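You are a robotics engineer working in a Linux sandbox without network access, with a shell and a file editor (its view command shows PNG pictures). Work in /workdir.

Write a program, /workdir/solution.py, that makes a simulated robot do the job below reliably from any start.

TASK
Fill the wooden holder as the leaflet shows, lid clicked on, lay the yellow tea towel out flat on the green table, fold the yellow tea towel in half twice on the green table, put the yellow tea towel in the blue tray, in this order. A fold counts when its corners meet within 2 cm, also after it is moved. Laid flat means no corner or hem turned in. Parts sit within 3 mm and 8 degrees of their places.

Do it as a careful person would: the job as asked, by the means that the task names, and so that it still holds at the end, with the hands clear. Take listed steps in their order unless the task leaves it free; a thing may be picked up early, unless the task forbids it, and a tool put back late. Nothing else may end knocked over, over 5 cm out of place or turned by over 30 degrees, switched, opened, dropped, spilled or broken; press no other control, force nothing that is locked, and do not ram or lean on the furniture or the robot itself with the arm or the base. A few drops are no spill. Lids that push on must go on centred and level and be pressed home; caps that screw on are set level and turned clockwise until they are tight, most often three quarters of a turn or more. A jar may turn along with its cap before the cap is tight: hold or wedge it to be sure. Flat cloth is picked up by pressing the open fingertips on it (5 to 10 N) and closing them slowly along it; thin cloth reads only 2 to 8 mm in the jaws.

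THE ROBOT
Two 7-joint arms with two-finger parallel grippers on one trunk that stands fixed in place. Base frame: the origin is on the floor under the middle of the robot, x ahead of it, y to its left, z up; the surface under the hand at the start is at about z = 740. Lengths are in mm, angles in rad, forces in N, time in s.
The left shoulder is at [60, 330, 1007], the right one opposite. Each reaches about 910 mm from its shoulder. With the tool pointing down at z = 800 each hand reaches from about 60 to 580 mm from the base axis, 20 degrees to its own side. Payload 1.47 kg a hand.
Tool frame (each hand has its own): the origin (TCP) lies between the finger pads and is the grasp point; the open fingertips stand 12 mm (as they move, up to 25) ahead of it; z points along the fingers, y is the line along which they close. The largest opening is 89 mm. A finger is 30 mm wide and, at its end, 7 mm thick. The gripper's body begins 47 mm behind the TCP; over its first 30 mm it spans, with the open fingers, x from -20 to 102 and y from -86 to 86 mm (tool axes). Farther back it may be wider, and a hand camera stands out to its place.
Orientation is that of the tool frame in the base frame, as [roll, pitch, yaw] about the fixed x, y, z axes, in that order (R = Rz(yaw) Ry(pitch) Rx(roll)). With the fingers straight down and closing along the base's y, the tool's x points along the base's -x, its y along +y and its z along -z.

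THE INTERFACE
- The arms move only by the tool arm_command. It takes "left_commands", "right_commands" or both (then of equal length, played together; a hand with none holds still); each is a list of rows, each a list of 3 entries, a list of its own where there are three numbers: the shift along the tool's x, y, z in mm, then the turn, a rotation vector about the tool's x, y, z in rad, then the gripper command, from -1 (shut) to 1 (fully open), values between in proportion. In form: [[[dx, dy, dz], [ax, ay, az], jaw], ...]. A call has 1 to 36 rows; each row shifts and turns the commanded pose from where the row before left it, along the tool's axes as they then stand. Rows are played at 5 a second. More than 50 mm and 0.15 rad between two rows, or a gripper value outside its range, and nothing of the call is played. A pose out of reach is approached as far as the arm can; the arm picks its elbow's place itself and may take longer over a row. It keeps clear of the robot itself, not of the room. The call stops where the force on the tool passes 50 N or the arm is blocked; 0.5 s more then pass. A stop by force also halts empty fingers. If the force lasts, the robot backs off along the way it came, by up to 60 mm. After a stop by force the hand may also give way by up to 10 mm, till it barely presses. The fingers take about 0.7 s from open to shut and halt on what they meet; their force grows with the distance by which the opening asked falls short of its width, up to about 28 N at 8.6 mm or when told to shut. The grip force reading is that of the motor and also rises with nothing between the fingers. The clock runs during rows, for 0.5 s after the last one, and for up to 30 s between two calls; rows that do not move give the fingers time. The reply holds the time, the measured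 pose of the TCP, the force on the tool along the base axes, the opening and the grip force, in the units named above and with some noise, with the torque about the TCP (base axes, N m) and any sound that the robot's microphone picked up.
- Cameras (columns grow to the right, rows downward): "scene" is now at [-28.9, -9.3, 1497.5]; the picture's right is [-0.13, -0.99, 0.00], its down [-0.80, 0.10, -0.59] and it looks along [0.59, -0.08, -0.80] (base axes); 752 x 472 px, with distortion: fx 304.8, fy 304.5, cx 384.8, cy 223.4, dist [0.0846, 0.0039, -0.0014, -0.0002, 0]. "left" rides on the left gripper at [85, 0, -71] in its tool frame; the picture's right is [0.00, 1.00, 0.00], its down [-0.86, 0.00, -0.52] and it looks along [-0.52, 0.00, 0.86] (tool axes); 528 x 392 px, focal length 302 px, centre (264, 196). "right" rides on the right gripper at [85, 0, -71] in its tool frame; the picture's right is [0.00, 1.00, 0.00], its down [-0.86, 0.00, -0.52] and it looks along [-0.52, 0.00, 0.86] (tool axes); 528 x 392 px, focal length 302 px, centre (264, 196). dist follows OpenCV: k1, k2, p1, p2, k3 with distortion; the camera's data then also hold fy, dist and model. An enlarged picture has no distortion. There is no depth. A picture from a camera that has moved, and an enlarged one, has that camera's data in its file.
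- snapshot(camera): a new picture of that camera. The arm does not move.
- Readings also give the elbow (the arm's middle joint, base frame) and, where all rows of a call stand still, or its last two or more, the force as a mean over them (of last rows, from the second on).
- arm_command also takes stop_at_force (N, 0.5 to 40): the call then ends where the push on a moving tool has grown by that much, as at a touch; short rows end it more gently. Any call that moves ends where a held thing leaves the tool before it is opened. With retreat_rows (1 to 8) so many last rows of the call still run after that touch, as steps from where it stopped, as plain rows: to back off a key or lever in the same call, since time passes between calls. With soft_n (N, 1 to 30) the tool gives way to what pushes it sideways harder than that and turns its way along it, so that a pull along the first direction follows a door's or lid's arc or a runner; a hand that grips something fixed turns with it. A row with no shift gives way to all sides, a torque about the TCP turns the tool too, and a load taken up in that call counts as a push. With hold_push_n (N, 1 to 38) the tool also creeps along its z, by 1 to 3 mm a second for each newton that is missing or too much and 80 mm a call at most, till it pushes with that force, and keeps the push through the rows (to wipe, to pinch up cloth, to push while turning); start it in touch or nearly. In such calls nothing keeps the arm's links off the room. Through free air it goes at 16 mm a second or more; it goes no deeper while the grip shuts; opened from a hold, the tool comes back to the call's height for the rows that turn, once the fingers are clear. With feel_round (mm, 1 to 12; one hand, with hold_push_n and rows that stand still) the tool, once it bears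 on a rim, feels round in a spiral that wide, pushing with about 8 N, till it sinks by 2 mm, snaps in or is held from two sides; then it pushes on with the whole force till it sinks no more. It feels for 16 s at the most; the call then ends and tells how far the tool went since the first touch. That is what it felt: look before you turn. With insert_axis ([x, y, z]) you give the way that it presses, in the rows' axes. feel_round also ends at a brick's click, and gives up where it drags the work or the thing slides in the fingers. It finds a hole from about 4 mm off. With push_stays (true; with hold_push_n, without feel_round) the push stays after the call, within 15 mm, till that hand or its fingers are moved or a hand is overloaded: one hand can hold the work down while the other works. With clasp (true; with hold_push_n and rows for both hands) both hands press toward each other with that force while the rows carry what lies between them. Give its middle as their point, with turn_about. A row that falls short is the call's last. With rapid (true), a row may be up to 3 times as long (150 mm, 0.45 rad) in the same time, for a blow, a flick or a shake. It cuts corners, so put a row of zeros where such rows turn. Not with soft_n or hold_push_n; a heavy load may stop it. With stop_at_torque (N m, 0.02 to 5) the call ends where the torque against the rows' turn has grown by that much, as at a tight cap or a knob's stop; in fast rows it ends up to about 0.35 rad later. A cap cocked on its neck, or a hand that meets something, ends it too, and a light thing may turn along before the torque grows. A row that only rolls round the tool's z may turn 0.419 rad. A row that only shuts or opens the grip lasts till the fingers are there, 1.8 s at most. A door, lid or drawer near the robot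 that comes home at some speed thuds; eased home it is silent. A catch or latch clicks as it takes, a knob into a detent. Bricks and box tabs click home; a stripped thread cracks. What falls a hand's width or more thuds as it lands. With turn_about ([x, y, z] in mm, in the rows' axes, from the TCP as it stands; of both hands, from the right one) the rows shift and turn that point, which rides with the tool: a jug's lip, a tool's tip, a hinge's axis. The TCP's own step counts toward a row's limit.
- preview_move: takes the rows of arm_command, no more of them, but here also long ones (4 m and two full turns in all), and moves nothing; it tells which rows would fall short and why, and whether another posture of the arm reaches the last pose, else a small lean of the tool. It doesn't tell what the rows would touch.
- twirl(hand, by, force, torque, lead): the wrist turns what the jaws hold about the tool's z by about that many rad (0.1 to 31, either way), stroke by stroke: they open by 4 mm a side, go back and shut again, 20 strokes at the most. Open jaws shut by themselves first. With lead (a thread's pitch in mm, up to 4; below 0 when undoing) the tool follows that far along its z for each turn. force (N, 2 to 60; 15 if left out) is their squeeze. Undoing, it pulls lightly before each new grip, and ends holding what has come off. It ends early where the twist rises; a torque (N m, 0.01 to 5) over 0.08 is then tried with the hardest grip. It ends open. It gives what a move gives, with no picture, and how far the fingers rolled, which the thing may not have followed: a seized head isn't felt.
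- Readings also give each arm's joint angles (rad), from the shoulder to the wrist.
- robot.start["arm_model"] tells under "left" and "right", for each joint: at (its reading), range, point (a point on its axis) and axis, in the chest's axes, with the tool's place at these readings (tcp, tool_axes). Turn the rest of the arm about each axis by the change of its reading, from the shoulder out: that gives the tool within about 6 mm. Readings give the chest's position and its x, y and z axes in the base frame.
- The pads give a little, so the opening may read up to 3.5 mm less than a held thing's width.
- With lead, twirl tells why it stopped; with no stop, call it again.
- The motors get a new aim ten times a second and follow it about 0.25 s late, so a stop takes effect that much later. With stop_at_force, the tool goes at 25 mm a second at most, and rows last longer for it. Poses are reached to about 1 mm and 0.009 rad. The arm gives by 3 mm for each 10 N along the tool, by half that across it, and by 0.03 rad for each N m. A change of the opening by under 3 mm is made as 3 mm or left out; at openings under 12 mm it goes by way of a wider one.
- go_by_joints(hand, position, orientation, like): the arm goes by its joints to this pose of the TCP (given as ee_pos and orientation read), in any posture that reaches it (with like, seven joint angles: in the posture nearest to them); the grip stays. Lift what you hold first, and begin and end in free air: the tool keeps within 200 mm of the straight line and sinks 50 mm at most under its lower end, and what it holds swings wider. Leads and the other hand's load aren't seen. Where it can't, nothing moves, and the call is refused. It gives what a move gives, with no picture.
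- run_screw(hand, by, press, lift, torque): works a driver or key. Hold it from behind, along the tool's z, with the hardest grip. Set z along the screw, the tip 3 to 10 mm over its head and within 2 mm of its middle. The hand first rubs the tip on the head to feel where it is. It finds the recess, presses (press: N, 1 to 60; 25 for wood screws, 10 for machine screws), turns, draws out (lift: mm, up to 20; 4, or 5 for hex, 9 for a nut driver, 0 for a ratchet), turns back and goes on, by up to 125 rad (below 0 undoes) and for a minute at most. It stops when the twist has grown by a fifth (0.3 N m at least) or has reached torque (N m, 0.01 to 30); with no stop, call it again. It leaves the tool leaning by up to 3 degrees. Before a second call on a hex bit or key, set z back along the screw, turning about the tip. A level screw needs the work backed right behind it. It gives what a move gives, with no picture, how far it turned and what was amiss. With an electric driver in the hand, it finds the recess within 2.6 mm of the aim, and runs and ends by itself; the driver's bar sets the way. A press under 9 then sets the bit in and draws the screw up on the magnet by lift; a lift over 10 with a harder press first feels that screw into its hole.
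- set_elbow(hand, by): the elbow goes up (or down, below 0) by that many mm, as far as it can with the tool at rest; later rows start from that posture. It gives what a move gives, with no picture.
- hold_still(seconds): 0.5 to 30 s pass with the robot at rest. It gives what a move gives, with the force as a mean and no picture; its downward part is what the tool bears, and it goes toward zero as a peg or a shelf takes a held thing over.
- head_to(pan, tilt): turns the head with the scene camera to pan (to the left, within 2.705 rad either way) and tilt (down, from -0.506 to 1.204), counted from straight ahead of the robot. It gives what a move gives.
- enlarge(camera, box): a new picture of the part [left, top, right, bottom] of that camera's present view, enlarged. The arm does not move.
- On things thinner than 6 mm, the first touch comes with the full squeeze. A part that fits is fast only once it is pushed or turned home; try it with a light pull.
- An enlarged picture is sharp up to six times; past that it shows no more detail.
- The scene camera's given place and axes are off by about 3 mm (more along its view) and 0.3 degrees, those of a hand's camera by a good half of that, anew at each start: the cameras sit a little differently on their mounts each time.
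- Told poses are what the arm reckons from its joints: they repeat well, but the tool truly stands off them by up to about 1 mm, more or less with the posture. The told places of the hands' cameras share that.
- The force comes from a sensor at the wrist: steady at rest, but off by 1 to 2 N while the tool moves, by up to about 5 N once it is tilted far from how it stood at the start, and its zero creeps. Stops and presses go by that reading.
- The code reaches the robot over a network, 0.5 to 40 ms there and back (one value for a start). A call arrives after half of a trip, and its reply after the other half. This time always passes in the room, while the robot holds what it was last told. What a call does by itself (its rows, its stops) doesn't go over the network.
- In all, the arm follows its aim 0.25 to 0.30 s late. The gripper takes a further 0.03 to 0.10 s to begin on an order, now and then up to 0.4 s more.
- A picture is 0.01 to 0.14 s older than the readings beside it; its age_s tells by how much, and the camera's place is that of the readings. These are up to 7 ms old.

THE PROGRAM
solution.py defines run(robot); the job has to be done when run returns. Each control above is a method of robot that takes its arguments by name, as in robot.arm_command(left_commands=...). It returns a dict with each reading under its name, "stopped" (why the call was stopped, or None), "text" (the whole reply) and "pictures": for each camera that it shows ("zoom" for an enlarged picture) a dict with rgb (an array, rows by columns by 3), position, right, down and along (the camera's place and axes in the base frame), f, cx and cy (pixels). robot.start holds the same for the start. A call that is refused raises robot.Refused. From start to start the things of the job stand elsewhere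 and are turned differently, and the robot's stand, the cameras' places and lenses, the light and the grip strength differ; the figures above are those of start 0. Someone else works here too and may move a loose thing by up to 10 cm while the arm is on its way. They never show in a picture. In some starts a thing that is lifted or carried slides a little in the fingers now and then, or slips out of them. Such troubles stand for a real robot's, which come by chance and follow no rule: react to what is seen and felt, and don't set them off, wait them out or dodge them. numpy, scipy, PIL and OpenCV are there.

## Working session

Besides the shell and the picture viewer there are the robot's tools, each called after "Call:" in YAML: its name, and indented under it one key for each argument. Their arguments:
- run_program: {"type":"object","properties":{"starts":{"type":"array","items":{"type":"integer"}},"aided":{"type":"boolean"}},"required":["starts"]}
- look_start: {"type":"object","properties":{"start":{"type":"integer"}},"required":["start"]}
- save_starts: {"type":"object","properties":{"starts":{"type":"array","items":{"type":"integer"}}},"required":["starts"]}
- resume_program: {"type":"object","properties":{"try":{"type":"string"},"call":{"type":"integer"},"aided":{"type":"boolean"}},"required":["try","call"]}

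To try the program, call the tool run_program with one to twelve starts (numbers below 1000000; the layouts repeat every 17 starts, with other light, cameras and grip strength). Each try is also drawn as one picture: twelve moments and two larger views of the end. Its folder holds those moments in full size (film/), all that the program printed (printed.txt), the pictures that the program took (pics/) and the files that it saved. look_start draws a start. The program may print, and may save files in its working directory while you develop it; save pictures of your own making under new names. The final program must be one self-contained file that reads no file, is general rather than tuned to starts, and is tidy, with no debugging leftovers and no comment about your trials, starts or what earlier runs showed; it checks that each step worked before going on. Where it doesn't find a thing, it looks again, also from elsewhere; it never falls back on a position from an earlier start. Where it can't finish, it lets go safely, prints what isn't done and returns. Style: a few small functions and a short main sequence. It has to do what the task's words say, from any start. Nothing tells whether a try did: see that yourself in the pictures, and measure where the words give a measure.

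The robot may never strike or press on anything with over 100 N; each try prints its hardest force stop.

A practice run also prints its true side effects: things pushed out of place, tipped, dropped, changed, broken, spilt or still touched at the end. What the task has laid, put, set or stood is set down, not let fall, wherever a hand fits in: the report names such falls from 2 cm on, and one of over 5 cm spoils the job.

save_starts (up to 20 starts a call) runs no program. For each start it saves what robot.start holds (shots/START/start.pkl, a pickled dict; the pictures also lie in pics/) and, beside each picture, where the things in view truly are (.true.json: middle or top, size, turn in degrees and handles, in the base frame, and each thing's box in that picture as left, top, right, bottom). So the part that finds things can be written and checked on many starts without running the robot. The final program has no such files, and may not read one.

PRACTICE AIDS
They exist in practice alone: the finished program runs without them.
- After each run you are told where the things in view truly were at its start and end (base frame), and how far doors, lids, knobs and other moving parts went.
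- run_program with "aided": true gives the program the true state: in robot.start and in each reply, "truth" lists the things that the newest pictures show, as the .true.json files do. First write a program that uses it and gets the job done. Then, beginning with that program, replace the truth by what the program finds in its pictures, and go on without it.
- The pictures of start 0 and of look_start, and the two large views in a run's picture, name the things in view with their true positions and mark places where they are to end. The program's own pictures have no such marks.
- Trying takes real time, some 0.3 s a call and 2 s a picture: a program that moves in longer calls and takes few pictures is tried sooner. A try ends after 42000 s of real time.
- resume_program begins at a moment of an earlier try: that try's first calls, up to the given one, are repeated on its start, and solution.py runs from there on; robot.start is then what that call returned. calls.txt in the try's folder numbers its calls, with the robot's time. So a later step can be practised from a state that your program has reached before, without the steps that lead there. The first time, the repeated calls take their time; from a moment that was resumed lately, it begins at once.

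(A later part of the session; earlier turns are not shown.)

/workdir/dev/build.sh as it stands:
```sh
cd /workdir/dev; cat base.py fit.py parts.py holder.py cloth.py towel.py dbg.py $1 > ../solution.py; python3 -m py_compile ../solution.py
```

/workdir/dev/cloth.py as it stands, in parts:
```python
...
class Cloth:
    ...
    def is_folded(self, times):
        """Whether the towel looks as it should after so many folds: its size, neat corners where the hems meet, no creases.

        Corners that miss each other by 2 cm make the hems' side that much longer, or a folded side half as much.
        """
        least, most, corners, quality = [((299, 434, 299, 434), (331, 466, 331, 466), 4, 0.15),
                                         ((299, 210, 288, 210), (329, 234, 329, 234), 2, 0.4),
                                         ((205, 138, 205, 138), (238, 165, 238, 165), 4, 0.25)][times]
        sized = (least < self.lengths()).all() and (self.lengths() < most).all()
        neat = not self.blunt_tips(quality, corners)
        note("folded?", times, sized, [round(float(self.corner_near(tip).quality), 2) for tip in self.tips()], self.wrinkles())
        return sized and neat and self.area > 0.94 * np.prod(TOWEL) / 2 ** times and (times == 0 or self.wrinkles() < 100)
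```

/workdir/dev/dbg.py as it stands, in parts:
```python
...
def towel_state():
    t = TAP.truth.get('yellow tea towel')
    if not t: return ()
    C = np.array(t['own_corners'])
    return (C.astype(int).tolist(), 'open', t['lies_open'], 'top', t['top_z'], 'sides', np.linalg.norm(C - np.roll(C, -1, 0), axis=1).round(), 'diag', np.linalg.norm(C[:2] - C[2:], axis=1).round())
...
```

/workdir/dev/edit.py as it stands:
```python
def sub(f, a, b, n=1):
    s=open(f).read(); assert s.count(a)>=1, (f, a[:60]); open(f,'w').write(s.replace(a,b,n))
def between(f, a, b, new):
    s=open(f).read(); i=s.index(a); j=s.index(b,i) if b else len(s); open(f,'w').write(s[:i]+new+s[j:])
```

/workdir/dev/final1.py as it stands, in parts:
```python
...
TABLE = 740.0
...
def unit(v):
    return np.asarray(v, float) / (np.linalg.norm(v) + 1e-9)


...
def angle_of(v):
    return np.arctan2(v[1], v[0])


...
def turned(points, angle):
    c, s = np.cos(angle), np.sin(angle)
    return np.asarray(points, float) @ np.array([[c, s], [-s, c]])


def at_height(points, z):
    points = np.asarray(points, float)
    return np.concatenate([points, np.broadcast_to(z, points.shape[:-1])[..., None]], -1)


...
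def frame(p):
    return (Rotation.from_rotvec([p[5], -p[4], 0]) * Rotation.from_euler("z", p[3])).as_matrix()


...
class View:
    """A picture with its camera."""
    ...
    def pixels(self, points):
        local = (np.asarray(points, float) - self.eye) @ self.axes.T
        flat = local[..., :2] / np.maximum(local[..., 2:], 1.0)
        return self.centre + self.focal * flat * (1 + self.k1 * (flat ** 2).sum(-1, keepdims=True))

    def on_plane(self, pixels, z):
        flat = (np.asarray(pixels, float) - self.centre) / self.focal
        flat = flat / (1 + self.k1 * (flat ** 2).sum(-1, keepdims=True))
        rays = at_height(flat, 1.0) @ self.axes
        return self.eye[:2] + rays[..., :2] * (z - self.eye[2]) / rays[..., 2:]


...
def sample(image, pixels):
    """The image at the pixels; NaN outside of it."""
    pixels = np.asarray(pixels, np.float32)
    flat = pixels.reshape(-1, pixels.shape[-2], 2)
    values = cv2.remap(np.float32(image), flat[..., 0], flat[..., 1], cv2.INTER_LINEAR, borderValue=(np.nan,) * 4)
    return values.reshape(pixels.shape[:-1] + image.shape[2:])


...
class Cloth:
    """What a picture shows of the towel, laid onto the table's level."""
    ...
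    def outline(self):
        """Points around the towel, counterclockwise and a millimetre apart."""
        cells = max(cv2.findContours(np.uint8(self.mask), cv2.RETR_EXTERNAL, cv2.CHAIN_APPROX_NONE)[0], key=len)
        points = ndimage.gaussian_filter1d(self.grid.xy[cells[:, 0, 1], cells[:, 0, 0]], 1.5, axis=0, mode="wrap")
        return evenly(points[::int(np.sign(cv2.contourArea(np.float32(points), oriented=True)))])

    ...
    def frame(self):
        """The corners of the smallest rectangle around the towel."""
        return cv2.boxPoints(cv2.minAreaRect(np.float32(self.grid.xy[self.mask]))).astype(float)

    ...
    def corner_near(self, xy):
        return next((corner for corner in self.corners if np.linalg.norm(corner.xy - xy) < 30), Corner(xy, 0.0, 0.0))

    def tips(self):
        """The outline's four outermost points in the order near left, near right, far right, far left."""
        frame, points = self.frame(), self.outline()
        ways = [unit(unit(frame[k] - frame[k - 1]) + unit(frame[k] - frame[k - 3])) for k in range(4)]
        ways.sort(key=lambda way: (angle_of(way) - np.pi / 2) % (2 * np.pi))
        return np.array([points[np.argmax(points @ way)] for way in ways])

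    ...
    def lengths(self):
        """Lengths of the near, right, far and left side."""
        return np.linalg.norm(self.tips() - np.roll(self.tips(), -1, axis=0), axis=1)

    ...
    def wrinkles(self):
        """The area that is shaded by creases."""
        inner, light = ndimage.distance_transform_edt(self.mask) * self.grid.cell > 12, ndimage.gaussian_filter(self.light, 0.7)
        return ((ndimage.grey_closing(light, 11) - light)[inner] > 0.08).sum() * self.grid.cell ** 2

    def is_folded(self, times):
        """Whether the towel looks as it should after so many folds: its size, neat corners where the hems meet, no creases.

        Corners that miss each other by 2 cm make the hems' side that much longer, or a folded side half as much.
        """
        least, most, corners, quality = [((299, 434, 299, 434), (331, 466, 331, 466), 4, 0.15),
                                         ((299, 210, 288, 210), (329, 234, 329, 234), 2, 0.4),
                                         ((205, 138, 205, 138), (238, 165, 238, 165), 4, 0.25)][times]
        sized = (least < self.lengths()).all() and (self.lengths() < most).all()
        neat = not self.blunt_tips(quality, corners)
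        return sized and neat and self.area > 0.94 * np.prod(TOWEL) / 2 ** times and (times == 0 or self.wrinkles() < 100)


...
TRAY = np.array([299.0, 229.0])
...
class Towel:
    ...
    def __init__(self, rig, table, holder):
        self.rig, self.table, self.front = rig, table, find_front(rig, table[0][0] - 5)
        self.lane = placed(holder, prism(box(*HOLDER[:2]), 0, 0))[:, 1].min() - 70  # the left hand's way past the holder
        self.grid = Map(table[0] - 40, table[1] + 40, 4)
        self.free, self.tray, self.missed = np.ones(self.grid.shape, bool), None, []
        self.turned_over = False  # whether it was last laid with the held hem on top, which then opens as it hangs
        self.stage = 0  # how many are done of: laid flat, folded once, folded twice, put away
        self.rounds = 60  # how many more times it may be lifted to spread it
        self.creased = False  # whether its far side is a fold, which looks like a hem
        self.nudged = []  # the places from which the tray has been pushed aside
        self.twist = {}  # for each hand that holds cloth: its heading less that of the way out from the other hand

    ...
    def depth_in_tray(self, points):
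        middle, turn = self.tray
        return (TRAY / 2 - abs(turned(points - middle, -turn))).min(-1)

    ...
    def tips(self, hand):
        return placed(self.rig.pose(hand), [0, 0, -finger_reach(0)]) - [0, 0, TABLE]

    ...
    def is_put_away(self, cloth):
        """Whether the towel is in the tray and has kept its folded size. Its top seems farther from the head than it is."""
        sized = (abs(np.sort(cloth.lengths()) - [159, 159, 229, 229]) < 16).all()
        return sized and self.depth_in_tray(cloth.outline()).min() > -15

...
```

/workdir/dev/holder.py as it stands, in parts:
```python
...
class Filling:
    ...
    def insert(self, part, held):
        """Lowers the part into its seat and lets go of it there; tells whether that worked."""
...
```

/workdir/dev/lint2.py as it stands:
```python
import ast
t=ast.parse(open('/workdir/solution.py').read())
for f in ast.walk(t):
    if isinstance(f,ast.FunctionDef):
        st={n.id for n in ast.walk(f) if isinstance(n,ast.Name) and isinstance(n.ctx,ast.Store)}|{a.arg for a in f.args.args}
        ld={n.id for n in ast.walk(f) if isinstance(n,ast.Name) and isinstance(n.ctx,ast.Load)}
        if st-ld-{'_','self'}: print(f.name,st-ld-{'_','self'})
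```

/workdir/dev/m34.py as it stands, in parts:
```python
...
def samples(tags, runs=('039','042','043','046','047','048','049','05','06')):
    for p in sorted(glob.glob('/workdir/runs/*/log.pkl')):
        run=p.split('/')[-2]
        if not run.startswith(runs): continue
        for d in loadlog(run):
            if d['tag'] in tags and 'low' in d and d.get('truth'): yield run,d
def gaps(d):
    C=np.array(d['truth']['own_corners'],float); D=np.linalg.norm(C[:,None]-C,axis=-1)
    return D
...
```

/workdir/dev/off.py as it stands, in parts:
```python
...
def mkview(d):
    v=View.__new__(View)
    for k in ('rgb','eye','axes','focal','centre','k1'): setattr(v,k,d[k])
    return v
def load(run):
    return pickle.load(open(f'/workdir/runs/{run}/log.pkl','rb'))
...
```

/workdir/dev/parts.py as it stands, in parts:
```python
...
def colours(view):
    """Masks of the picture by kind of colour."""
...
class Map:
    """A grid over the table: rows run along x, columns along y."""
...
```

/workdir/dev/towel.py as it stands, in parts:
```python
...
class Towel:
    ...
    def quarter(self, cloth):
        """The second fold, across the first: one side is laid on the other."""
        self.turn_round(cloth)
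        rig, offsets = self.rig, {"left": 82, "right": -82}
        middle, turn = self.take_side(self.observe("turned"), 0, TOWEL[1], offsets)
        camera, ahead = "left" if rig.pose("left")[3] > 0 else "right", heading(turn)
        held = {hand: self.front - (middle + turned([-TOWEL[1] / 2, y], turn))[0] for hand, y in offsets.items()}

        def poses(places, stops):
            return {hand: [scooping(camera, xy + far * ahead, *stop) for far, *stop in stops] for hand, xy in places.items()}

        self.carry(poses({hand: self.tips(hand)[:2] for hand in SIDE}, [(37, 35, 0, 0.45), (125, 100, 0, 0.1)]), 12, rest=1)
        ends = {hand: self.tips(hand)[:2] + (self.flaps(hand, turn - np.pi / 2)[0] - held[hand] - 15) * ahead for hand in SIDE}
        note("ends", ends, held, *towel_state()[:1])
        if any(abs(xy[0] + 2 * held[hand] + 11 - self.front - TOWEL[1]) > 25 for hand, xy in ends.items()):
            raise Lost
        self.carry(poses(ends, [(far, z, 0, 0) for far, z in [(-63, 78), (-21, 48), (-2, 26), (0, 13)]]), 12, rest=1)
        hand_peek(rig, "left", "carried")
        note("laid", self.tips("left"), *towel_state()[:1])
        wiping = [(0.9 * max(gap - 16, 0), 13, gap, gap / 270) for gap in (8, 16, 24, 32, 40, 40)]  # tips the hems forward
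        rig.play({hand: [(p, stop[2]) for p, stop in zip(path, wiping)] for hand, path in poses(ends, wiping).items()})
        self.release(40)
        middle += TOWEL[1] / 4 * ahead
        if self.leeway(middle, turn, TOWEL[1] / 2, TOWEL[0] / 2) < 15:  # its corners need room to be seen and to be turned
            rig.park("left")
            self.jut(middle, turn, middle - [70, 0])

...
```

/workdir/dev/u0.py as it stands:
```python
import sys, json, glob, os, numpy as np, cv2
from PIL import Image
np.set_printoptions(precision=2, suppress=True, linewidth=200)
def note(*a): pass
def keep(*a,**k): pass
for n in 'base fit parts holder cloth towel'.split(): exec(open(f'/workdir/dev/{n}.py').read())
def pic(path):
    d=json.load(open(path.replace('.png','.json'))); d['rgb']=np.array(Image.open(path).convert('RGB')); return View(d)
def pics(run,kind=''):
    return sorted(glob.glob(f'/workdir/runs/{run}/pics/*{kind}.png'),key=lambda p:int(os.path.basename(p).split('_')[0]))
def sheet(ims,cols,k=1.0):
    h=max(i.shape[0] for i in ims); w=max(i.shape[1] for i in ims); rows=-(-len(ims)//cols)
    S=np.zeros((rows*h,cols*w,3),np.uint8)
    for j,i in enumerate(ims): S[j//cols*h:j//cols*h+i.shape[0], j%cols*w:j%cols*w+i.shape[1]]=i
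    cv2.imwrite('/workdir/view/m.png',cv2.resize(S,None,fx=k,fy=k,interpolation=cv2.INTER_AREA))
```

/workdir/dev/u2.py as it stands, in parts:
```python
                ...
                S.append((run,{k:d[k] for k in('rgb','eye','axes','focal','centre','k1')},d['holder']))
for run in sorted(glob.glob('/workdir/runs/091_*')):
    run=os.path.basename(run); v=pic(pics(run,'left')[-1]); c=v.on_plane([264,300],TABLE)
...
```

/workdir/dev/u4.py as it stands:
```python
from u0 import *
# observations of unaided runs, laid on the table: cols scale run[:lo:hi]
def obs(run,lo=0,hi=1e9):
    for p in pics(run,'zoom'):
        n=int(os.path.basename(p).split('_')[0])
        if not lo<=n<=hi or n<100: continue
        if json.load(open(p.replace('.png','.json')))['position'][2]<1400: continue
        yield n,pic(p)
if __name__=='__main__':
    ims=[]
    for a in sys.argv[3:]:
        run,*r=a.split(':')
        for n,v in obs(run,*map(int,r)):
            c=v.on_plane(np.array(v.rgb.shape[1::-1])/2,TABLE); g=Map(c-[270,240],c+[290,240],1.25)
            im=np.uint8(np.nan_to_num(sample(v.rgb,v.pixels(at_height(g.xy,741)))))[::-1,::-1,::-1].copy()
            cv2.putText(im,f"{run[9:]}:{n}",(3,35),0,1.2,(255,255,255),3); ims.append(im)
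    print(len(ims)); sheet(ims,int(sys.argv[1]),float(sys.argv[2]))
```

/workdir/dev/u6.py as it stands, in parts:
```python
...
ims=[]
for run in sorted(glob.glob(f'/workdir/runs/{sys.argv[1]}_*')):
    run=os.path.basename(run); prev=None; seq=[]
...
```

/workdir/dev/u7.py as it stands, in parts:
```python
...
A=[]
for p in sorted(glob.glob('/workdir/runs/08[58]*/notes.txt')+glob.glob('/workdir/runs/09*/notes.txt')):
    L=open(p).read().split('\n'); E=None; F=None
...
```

```bash
cd /workdir/dev && cat > m58.py <<'E'
from m34 import *
rows=[]
for run,d in samples(['fold1'],('05','06','07','08','09')):
    v=mkview(d); c=Cloth(v,d['low'],d['high']); D=gaps(d)
    if not 60000<c.area<85000: continue
    cs=[c.corner_near(t) for t in c.tips()][:2]
    q=[round(float(k.quality),2) for k in cs]
    sized=((299, 210, 288, 210)<c.lengths()).all() and (c.lengths()<(329, 234, 329, 234)).all()
    k=cs[int(np.argmin(q))]
    rows.append((min(q),run,d['n'],round(np.sort(D,1)[:,1].max()),sized,c.lengths().round(),round(c.wrinkles()),q,getattr(k,'faults',np.zeros(5)).round(1)))
rows.sort(key=lambda r:r[0])
print(len(rows))
for r in rows:
    if r[4] and (r[0]<0.5 or r[3]>14): print(*r)
E
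python3 m58.py; python3 u4.py 10 0.42 091_start198:515:1400
```

```text
79
0.07 088_start167 649 19 True [327. 222. 313. 216.] 183 [0.07, 0.68] [ 2.2 -1.   2.6  0.8  0.5]
0.07 088_start175 476 23 True [311. 222. 310. 233.] 41 [0.07, 0.71] [ 2.1 -2.4  1.9  0.3  0.4]
0.08 071_start140 363 19 True [314. 229. 310. 229.] 252 [0.78, 0.08] [ 2.5 -1.6  1.3  1.   0.2]
0.24 088_start167 396 14 True [317. 229. 313. 220.] 0 [0.24, 0.46] [ 1.4 -0.4  0.8  0.6  0. ]
47
```

View /workdir/view/m.png

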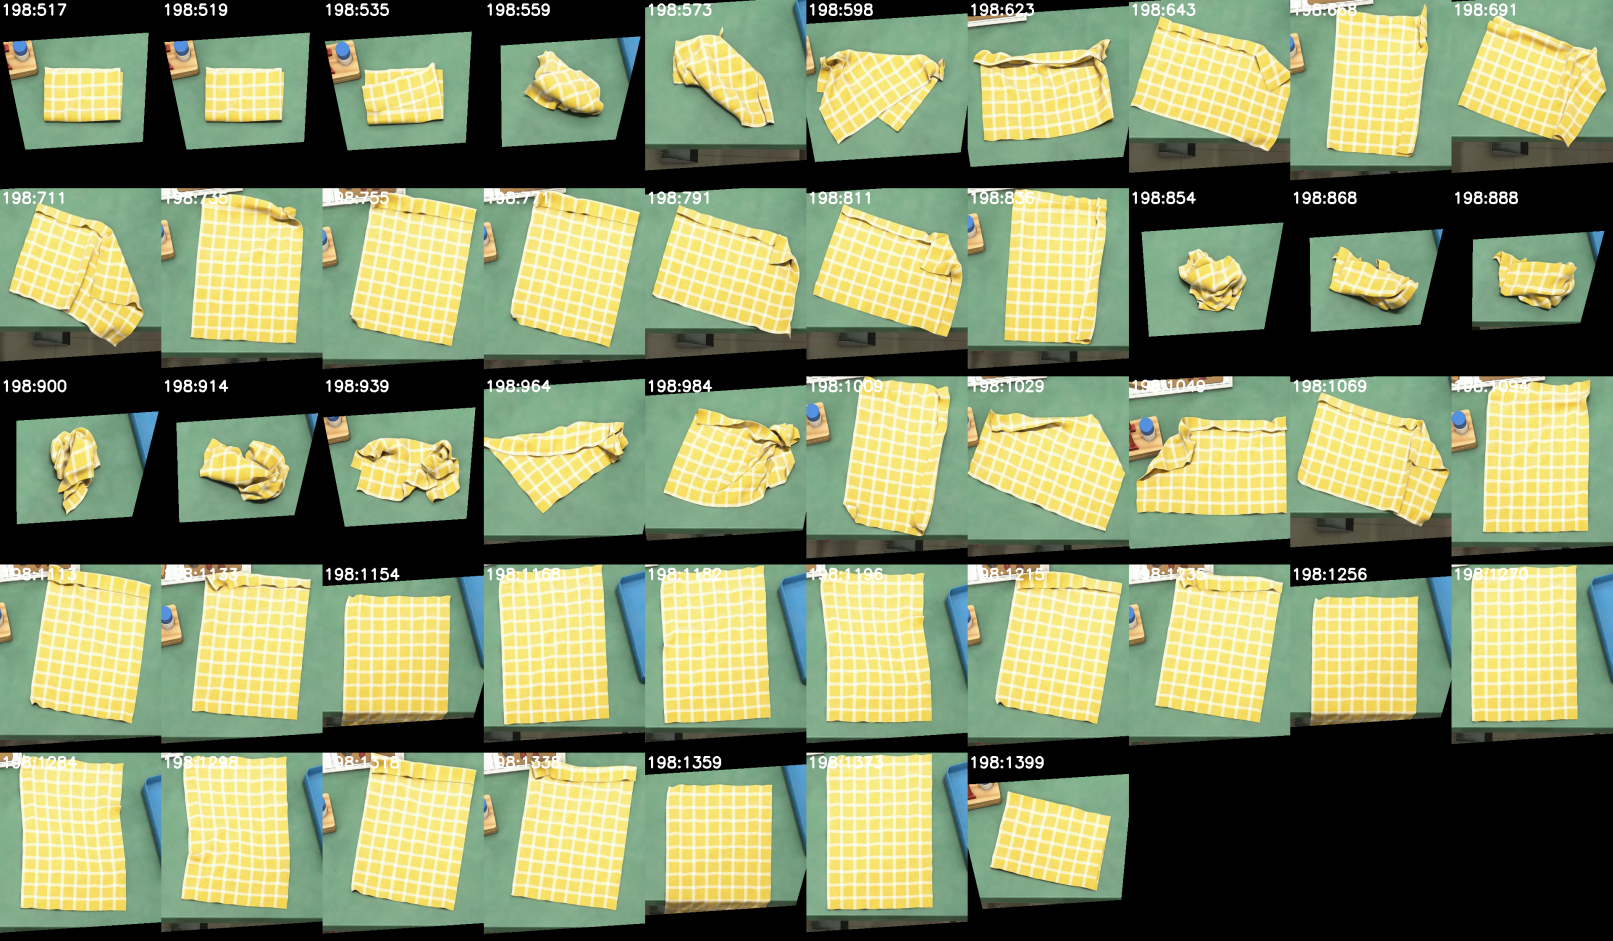

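```bash
cd /workdir/dev && cat > u8.py <<'E'
from u4 import *
ims=[]
for run in sorted(glob.glob(f'/workdir/runs/{sys.argv[1]}_*')):
    run=os.path.basename(run)
    for n,v in list(obs(run))[::-1]:
        c=v.on_plane(np.array(v.rgb.shape[1::-1])/2,TABLE)
        C=Cloth(v,c-[270,300],c+[330,300],2.5)
        if C.area>135000:
            fr=C.frame(); C=Cloth(v,fr.min(0)-30,fr.max(0)+30)
            print(run,n,C.lengths().round(),[round(float(C.corner_near(t).quality),2) for t in C.tips()],round(C.wrinkles()))
            def cut(lo,hi,cell):
                g=Map(lo,hi,cell); return np.uint8(np.nan_to_num(sample(v.rgb,v.pixels(at_height(g.xy,741)))))[::-1,::-1,::-1].copy()
            T=C.tips().round(); k=[cut(t-30,t+30,0.4)[:150,:150] for t in T]
            m=T.mean(0).round(); im=np.hstack([cut(m-[255,187],m+[255,187],1.7)[:300],np.vstack([np.hstack([k[3],k[2]]),np.hstack([k[0],k[1]])])])
            cv2.putText(im,f"{run[9:]}",(80,150),0,.9,(0,0,0),2); ims.append(im); break
sheet(ims,3,1)
E
python3 u8.py 091
```

```text
091_start192 673 [310. 452. 311. 449.] [0.69, 0.65, 0.5, 0.5] 0
091_start193 439 [312. 456. 309. 455.] [0.68, 0.83, 0.57, 0.54] 0
091_start194 1612 [311. 455. 308. 460.] [0.68, 0.65, 0.72, 0.41] 0
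091_start195 454 [310. 456. 308. 458.] [0.7, 0.78, 0.42, 0.42] 0
091_start196 1338 [309. 452. 308. 456.] [0.69, 0.71, 0.42, 0.51] 0
091_start197 823 [312. 449. 308. 449.] [0.51, 0.7, 0.3, 0.23] 0
091_start198 1373 [310. 453. 303. 445.] [0.74, 0.77, 0.34, 0.17] 0
091_start200 880 [308. 452. 308. 453.] [0.75, 0.78, 0.47, 0.36] 0
091_start201 450 [309. 451. 308. 451.] [0.6, 0.7, 0.48, 0.49] 0
091_start202 534 [312. 446. 311. 450.] [0.69, 0.68, 0.59, 0.63] 0
091_start203 491 [315. 456. 313. 457.] [0.7, 0.66, 0.6, 0.57] 0
```

View /workdir/view/m.png

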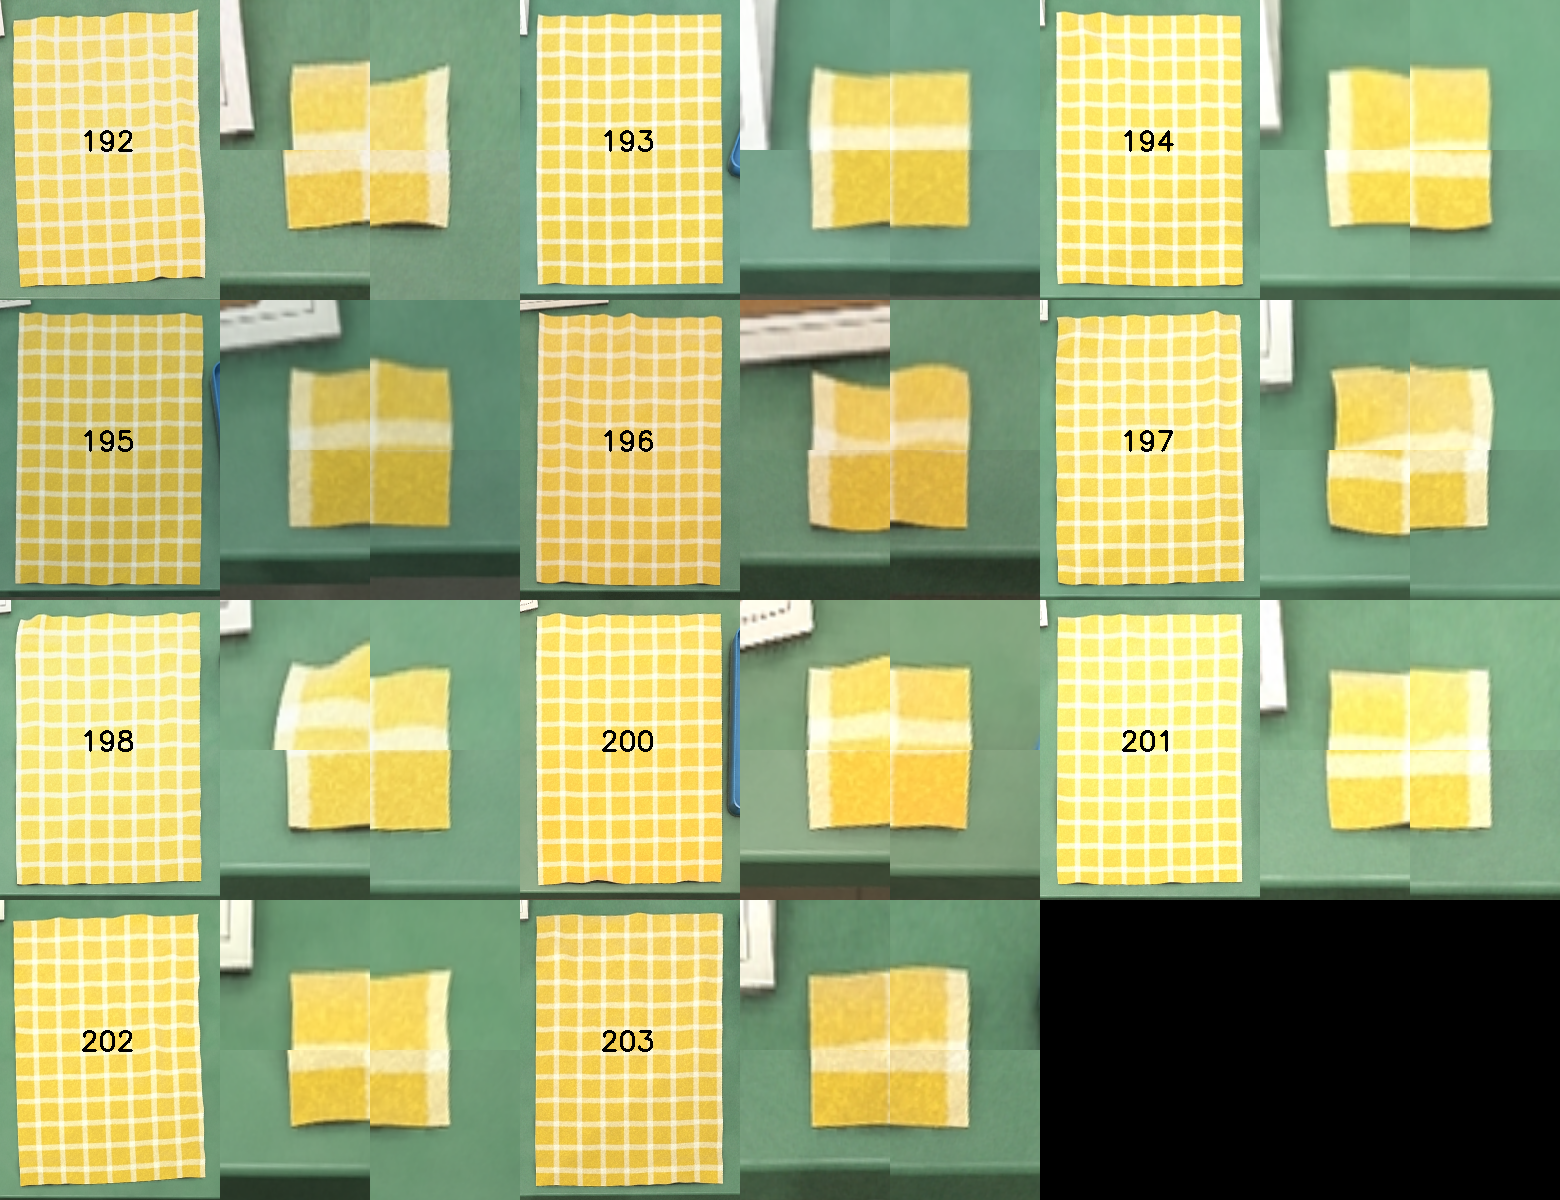

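```bash
cd /workdir/dev && grep -n "^ASIDE" towel*.py | cut -c1-40; python3 - <<'E'
import sys; sys.path.insert(0,'/workdir/dev')
from edit import *
sub('cloth.py','(329, 234, 329, 234), 2, 0.4)','(329, 234, 329, 234), 2, 0.3)')
sub('cloth.py','(238, 165, 238, 165), 4, 0.25)','(238, 165, 238, 165), 4, 0.17)')
sub('towel.py','- held[hand] - 15) * ahead','- held[hand] - 18) * ahead')
sub('towel.py','2 * held[hand] + 11 -','2 * held[hand] + 14 -')
from u4 import *
ims=[]
for run in sorted(glob.glob('/workdir/runs/091_*')):
    O=list(obs(os.path.basename(run)))
    if O:
        im=O[-1][1].rgb[:,60:700,::-1].copy(); cv2.putText(im,run[-3:],(3,35),0,1.2,(255,255,255),3); ims.append(im)
sheet(ims,4,0.66)
E
```

```text
towel.py:7:ASIDE = 15  # the folded towe
towel15.py:8:ASIDE = 15  # the hems are 
towel16.py:8:ASIDE = 15  # the hems are 
towel17.py:8:ASIDE = 15  # the folded to
towel18.py:8:ASIDE = 15  # the folded to
towel19.py:8:ASIDE = 15  # the folded to
towel20.py:8:ASIDE = 15  # the folded to
```

View /workdir/view/m.png

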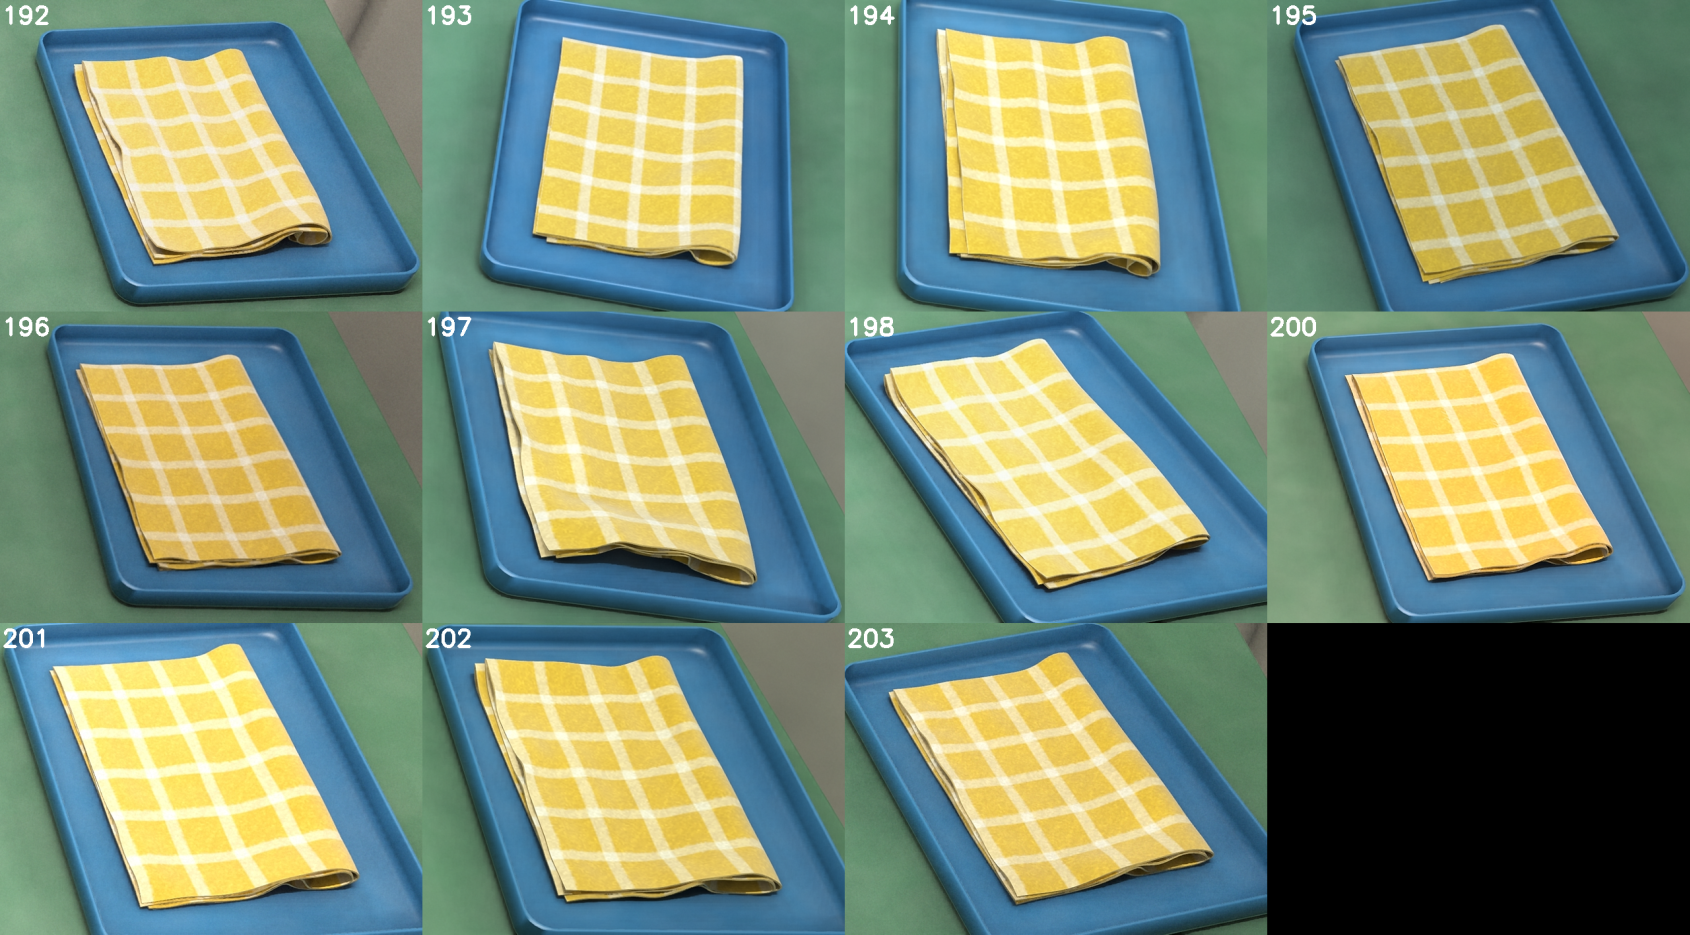

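```bash
cd /workdir/dev && cat > u9.py <<'E'
from u4 import *
import pickle
if not os.path.exists('trays.pkl'):
    S=[]
    for p in sorted(glob.glob('/workdir/runs/0[789]*/log.pkl')):
        if '] TRAY ' not in open(p.replace('log.pkl','notes.txt')).read(): continue
        with open(p,'rb') as f:
            while True:
                try: d=pickle.load(f)
                except Exception: break
                if d['tag']=='tray' and d.get('truth'):
                    C=np.array(d['truth']['own_corners']); S.append((p.split('/')[-2],{k:d[k] for k in('rgb','eye','axes','focal','centre','k1')},round(np.linalg.norm(C[:,None]-C,axis=-1).max())))
    pickle.dump(S,open('trays.pkl','wb'))
S=pickle.load(open('trays.pkl','rb'))
for run in sorted(glob.glob('/workdir/runs/09[1-9]_*')):
    O=list(obs(os.path.basename(run)))
    if O: S.append((os.path.basename(run),vars(O[-1][1]),46 if run.endswith('197') else 0))
ims=[]
for run,d,gap in S:
    v=View.__new__(View); v.__dict__.update(d); c=v.on_plane(np.array(v.rgb.shape[1::-1])/2,TABLE)
    C=Cloth(v,c-200,c+200); T=C.tips(); way=unit(T[1]-T[0]); P=turned(C.outline()-T[0],-angle_of(way))
    near=P[P[:,1]<40]; prof=[near[abs(near[:,0]-s)<5,1].mean() for s in range(15,140,15)]
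    st=T[0]+turned(Map((10,-22),(130,14),1).xy,angle_of(way))
    br=sample(v.rgb.max(2),v.pixels(at_height(st,TABLE+1))); ref=np.median(v.rgb.max(2)[colours(v)['blue']])
    dark=(br<0.6*ref).sum(1).reshape(8,15).mean(1)
    print(run[1:3],run[9:],'%3d'%gap,np.round(prof).astype(int),dark.round().astype(int),round(C.wrinkles()),round(float(C.corner_near(T[0]).quality),2))
    im=np.uint8(np.nan_to_num(sample(v.rgb,v.pixels(at_height(T[0]+turned(Map((-20,-30),(175,50),0.6).xy,angle_of(way)),741))))).transpose(1,0,2)[::-1,:,::-1].copy()
    cv2.putText(im,f"{run[9:]} {gap}",(120,20),0,.7,(0,0,0),2); ims.append(im)
sheet(ims,5,1)
E
python3 u9.py 2>&1 | grep -v -i warn
```

```text
  near=P[P[:,1]<40]; prof=[near[abs(near[:,0]-s)<5,1].mean() for s in range(15,140,15)]
  ret = ret.dtype.type(ret / rcount)
  print(run[1:3],run[9:],'%3d'%gap,np.round(prof).astype(int),dark.round().astype(int),round(C.wrinkles()),round(float(C.corner_near(T[0]).quality),2))
71 139 260 [                   3                    0                   -2                   -9                  -25                  -11                   21 -9223372036854775808 -9223372036854775808] [8 9 9 9 0 0 0 0] 595 0.09
71 142 114 [                   0                    2                    5                    5                    6                    9                    1                    8 -9223372036854775808] [6 4 4 7 6 6 3 0] 553 0.3
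71 143  17 [-4  2  6  2  2  1  2  0 -2] [6 8 8 8 5 3 4 5] 14 0.2
71 147  20 [-2 -3 -3 -3 -4 -4 -4 -5 -5] [5 4 2 3 3 3 4 5] 5 0.35
80 139   8 [-2 -2 -1 -2 -2  0 -1 -3 -5] [1 2 2 2 3 4 6 6] 497 0.35
84 139  13 [-6 -6 -6 -6 -6 -4 -1 -6 -7] [1 1 2 2 2 3 5 6] 0 0.31
85 149   7 [-1 -1  0 -3 -3  1 -1 -3 -4] [1 2 3 2 1 4 5 3] 334 0.5
85 155   8 [-1 -1 -1 -2 -2  4  3  0 -1] [ 1  2  2  2  3  8 12 13] 44 0.32
85 162   9 [-2 -3 -3 -3 -4 -5 -5 -5 -6] [1 2 2 2 2 4 5 4] 156 0.35
85 163   9 [-1 -1 -3 -3 -3  2  0 -2 -5] [ 5  5  4  4  4  7  9 11] 288 0.14
88 165  12 [-2 -2 -2 -3 -2 -1 -3 -5 -6] [3 3 4 4 5 6 7 5] 0 0.3
88 167   7 [-2 -2 -2 -2 -2  0 -2 -2 -3] [2 3 3 4 4 5 4 3] 25 0.5
88 169  51 [-2 -4 -4 -5 -5 -5 -4 -3 -3] [ 3  4  4  4  5  7  9 12] 20 0.32
88 175  16 [-2 -3 -4 -3 -1 -1 -3 -4 -5] [3 2 2 4 6 7 8 9] 1273 0.28
90 153   8 [-2 -2 -3 -4 -5 -4 -2 -5 -7] [1 3 3 2 4 4 7 9] 64 0.62
90 176  13 [-2 -2 -1 -2 -2  2  0 -2 -2] [3 3 4 3 4 5 4 5] 6 0.15
90 178  12 [-2 -2 -3 -3 -4 -5 -4 -2 -4] [2 2 3 3 2 2 3 5] 42 0.73
90 179  12 [-6 -7 -5 -6 -7 -6 -2 -1 -7] [ 2  3  5  4  4  4  7 10] 70 0.29
90 180  14 [-4 -4 -3 -4 -5 -2  3  4 -2] [ 7  6  5  4  4  6  8 13] 134 0.1
90 187   9 [-2 -3 -3 -4 -4 -2  0 -3 -4] [2 3 2 2 2 4 6 8] 61 0.49
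90 188  12 [-5 -5 -5 -5 -4  0  2 -1 -5] [1 2 1 2 3 6 8 8] 109 0.22
90 189  10 [-2 -2 -3 -3 -4  0  5 -1 -3] [ 1  2  1  2  2  7 12 11] 34 0.63
90 190  14 [-1  0 -2 -4 -4 -3 -4 -2 -3] [4 4 3 3 2 3 4 4] 66 0.32
90 191  11 [-3 -3 -4 -4 -4 -1  4 -1 -4] [ 3  3  2  3  3  7 11 11] 39 0.41
91 192   0 [-2 -1 -2 -3 -4 -2  4  1 -3] [ 6  4  4  6  6  9 11 15] 558 0.13
91 193   0 [-7 -7 -7 -7 -7 -7 -4  3 -5] [ 1  2  2  2  2  3  7 10] 91 0.33
91 194   0 [-4 -4 -6 -5 -6 -2  2  1 -5] [ 3  2  1  1  2  4  7 11] 77 0.46
91 195   0 [-3 -3 -4 -4 -5 -4 -2 -5 -6] [0 1 1 1 0 2 4 5] 2 0.44
91 196   0 [-2 -2 -2 -4 -4 -3 -4 -6 -6] [3 3 4 3 3 4 6 6] 73 0.14
91 197  46 [ 0  4  9 15 12 12  7  0 -4] [ 6  9 12 14 15 15 15 15] 147 0.16
91 198   0 [-2 -3 -4 -5 -5 -4 -4 -4 -4] [ 5  4  3  3  3  4  7 10] 66 0.16
91 200   0 [-2 -2 -3 -4 -4 -1 -2 -6 -6] [4 4 4 3 3 6 8 7] 70 0.52
91 201   0 [-5 -4 -5 -6 -5 -3  1 -4 -5] [ 2  2  2  2  2  4  8 10] 36 0.43
91 202   0 [-2 -2 -1 -3 -1  4  0 -2 -4] [ 3  3  5  4  5  7 11 13] 200 0.17
91 203   0 [-2 -2 -2 -2 -1  0 -2 -3 -4] [2 2 2 3 5 8 9 9] 52 0.46
```

View /workdir/view/m.png

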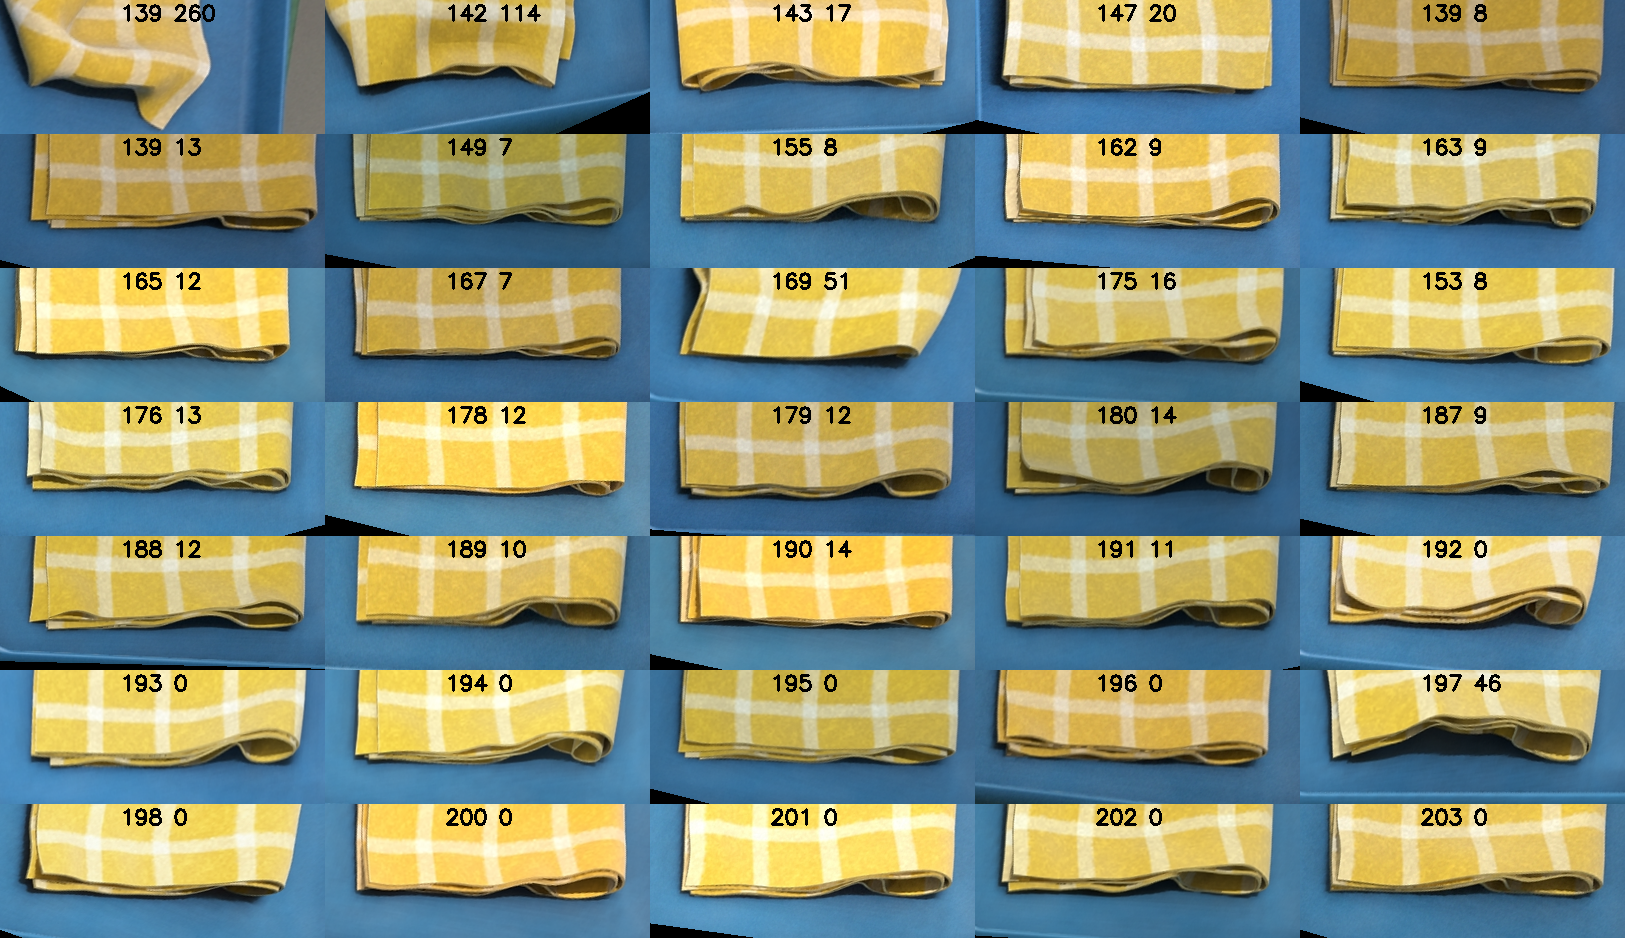

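```bash
cd /workdir/dev && python3 - <<'E'
import sys; sys.path.insert(0,'/workdir/dev')
from edit import *
sub('cloth.py','''    def is_folded(self, times):''','''    def arch(self):
        """How far the near side's left half seems drawn in, as it does where it arches over a corner that is tucked under."""
        left, right = self.tips()[:2]
        along, inward = turned(self.outline() - left, -angle_of(right - left)).T
        return inward[(along > 22) & (along < 72) & (inward < 35)].max(initial=0)

    def is_folded(self, times):''')
sub('towel.py','return sized and self.depth_in_tray(cloth.outline()).min() > -15','return sized and cloth.arch() < 5 and self.depth_in_tray(cloth.outline()).min() > -15')
sub('towel.py','has kept its folded size. Its top','has kept its folded shape. Its top')
sub('towel.py','self.rounds = 60','self.rounds = 90')
E
sed -i 's/print(run\[1:3\],run\[9:\],.*/print(run[9:],gap,round(C.arch(),1),(abs(np.sort(C.lengths()) - [159, 159, 229, 229])).max().round(),end=" | ")/' u9.py; python3 -W ignore u9.py; echo; python3 strip.py; python3 lint.py | grep -v "^unused"; python3 lint2.py; awk 'length>131' ../solution.py; diff final1.py ../solution.py; cp ../solution.py final2.py
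```

```text
139 260 2.1 59.0 | 142 114 5.4 42.0 | 143 17 6.0 7.0 | 147 20 0.0 14.0 | 139 8 0.0 9.0 | 139 13 0.0 8.0 | 149 7 0.0 10.0 | 155 8 0.0 10.0 | 162 9 0.0 6.0 | 163 9 0.0 8.0 | 165 12 0.0 8.0 | 167 7 0.0 9.0 | 169 51 0.0 17.0 | 175 16 0.0 10.0 | 153 8 0.0 5.0 | 176 13 0.0 9.0 | 178 12 0.0 5.0 | 179 12 0.0 5.0 | 180 14 0.0 7.0 | 187 9 0.0 8.0 | 188 12 0.0 4.0 | 189 10 0.0 9.0 | 190 14 0.0 5.0 | 191 11 0.0 5.0 | 192 0 0.0 12.0 | 193 0 0.0 4.0 | 194 0 0.0 10.0 | 195 0 0.0 3.0 | 196 0 0.0 6.0 | 197 46 15.1 13.0 | 198 0 0.0 11.0 | 200 0 0.0 4.0 | 201 0 0.0 4.0 | 202 0 0.0 7.0 | 203 0 0.0 8.0 | 
1951 lines; longest 132
    """The pose with the nearer fingertip at this place, the fingers tilted toward the heading turn, and the camera on that side."""
512a513,520
> def seated_edges(view, part):
>     """The same for a part in the holder, where a stamp's foot is half hidden and lies in shade."""
>     if part.kind != "stamp":
>         return part_edges(view, part)
>     tint, solids = 80 * tints(view)[0], [np.maximum(solid, [-np.inf, -np.inf, part.depth]) for solid in solids_of(part)]
>     return lambda p: [(tint, *silhouette(view, p, solids))]
> 
> 
1059,1060c1067,1068
<         p, share = fit_pose(view, part_edges(view, part), seat, [3, 3, 0, 0.1 * bool(part.sides), 0, 0], slack=0.4)
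<         return share > 0.45 and np.linalg.norm((p - seat)[:2]) < 3.5
---
>         p, share = fit_pose(view, seated_edges(view, part), seat, [3, 3, 0, 0.1 * bool(part.sides), 0, 0], slack=0.8)
>         return share > 0.42 and np.linalg.norm((p - seat)[:2]) < 3.5
1066c1074
<             if not (self.shows(part, view) or self.is_seated(part, view)):
---
>             if not (self.shows(part, view) or self.shows(part, self.rig.look(HAND, self.seat(part), 170))):
1234a1243,1248
>     def arch(self):
>         """How far the near side's left half seems drawn in, as it does where it arches over a corner that is tucked under."""
>         left, right = self.tips()[:2]
>         along, inward = turned(self.outline() - left, -angle_of(right - left)).T
>         return inward[(along > 22) & (along < 72) & (inward < 35)].max(initial=0)
> 
1241,1242c1255,1256
<                                          ((299, 210, 288, 210), (329, 234, 329, 234), 2, 0.4),
<                                          ((205, 138, 205, 138), (238, 165, 238, 165), 4, 0.25)][times]
---
>                                          ((299, 210, 288, 210), (329, 234, 329, 234), 2, 0.3),
>                                          ((205, 138, 205, 138), (238, 165, 238, 165), 4, 0.17)][times]
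1353c1367
<         self.rounds = 60  # how many more times it may be lifted to spread it
---
>         self.rounds = 90  # how many more times it may be lifted to spread it
1862,1863c1876,1877
<         ends = {hand: self.tips(hand)[:2] + (self.flaps(hand, turn - np.pi / 2)[0] - held[hand] - 15) * ahead for hand in SIDE}
<         if any(abs(xy[0] + 2 * held[hand] + 11 - self.front - TOWEL[1]) > 25 for hand, xy in ends.items()):
---
>         ends = {hand: self.tips(hand)[:2] + (self.flaps(hand, turn - np.pi / 2)[0] - held[hand] - 18) * ahead for hand in SIDE}
>         if any(abs(xy[0] + 2 * held[hand] + 14 - self.front - TOWEL[1]) > 25 for hand, xy in ends.items()):
1895c1909
<         """Whether the towel is in the tray and has kept its folded size. Its top seems farther from the head than it is."""
---
>         """Whether the towel is in the tray and has kept its folded shape. Its top seems farther from the head than it is."""
1897c1911
<         return sized and self.depth_in_tray(cloth.outline()).min() > -15
---
>         return sized and cloth.arch() < 5 and self.depth_in_tray(cloth.outline()).min() > -15
```

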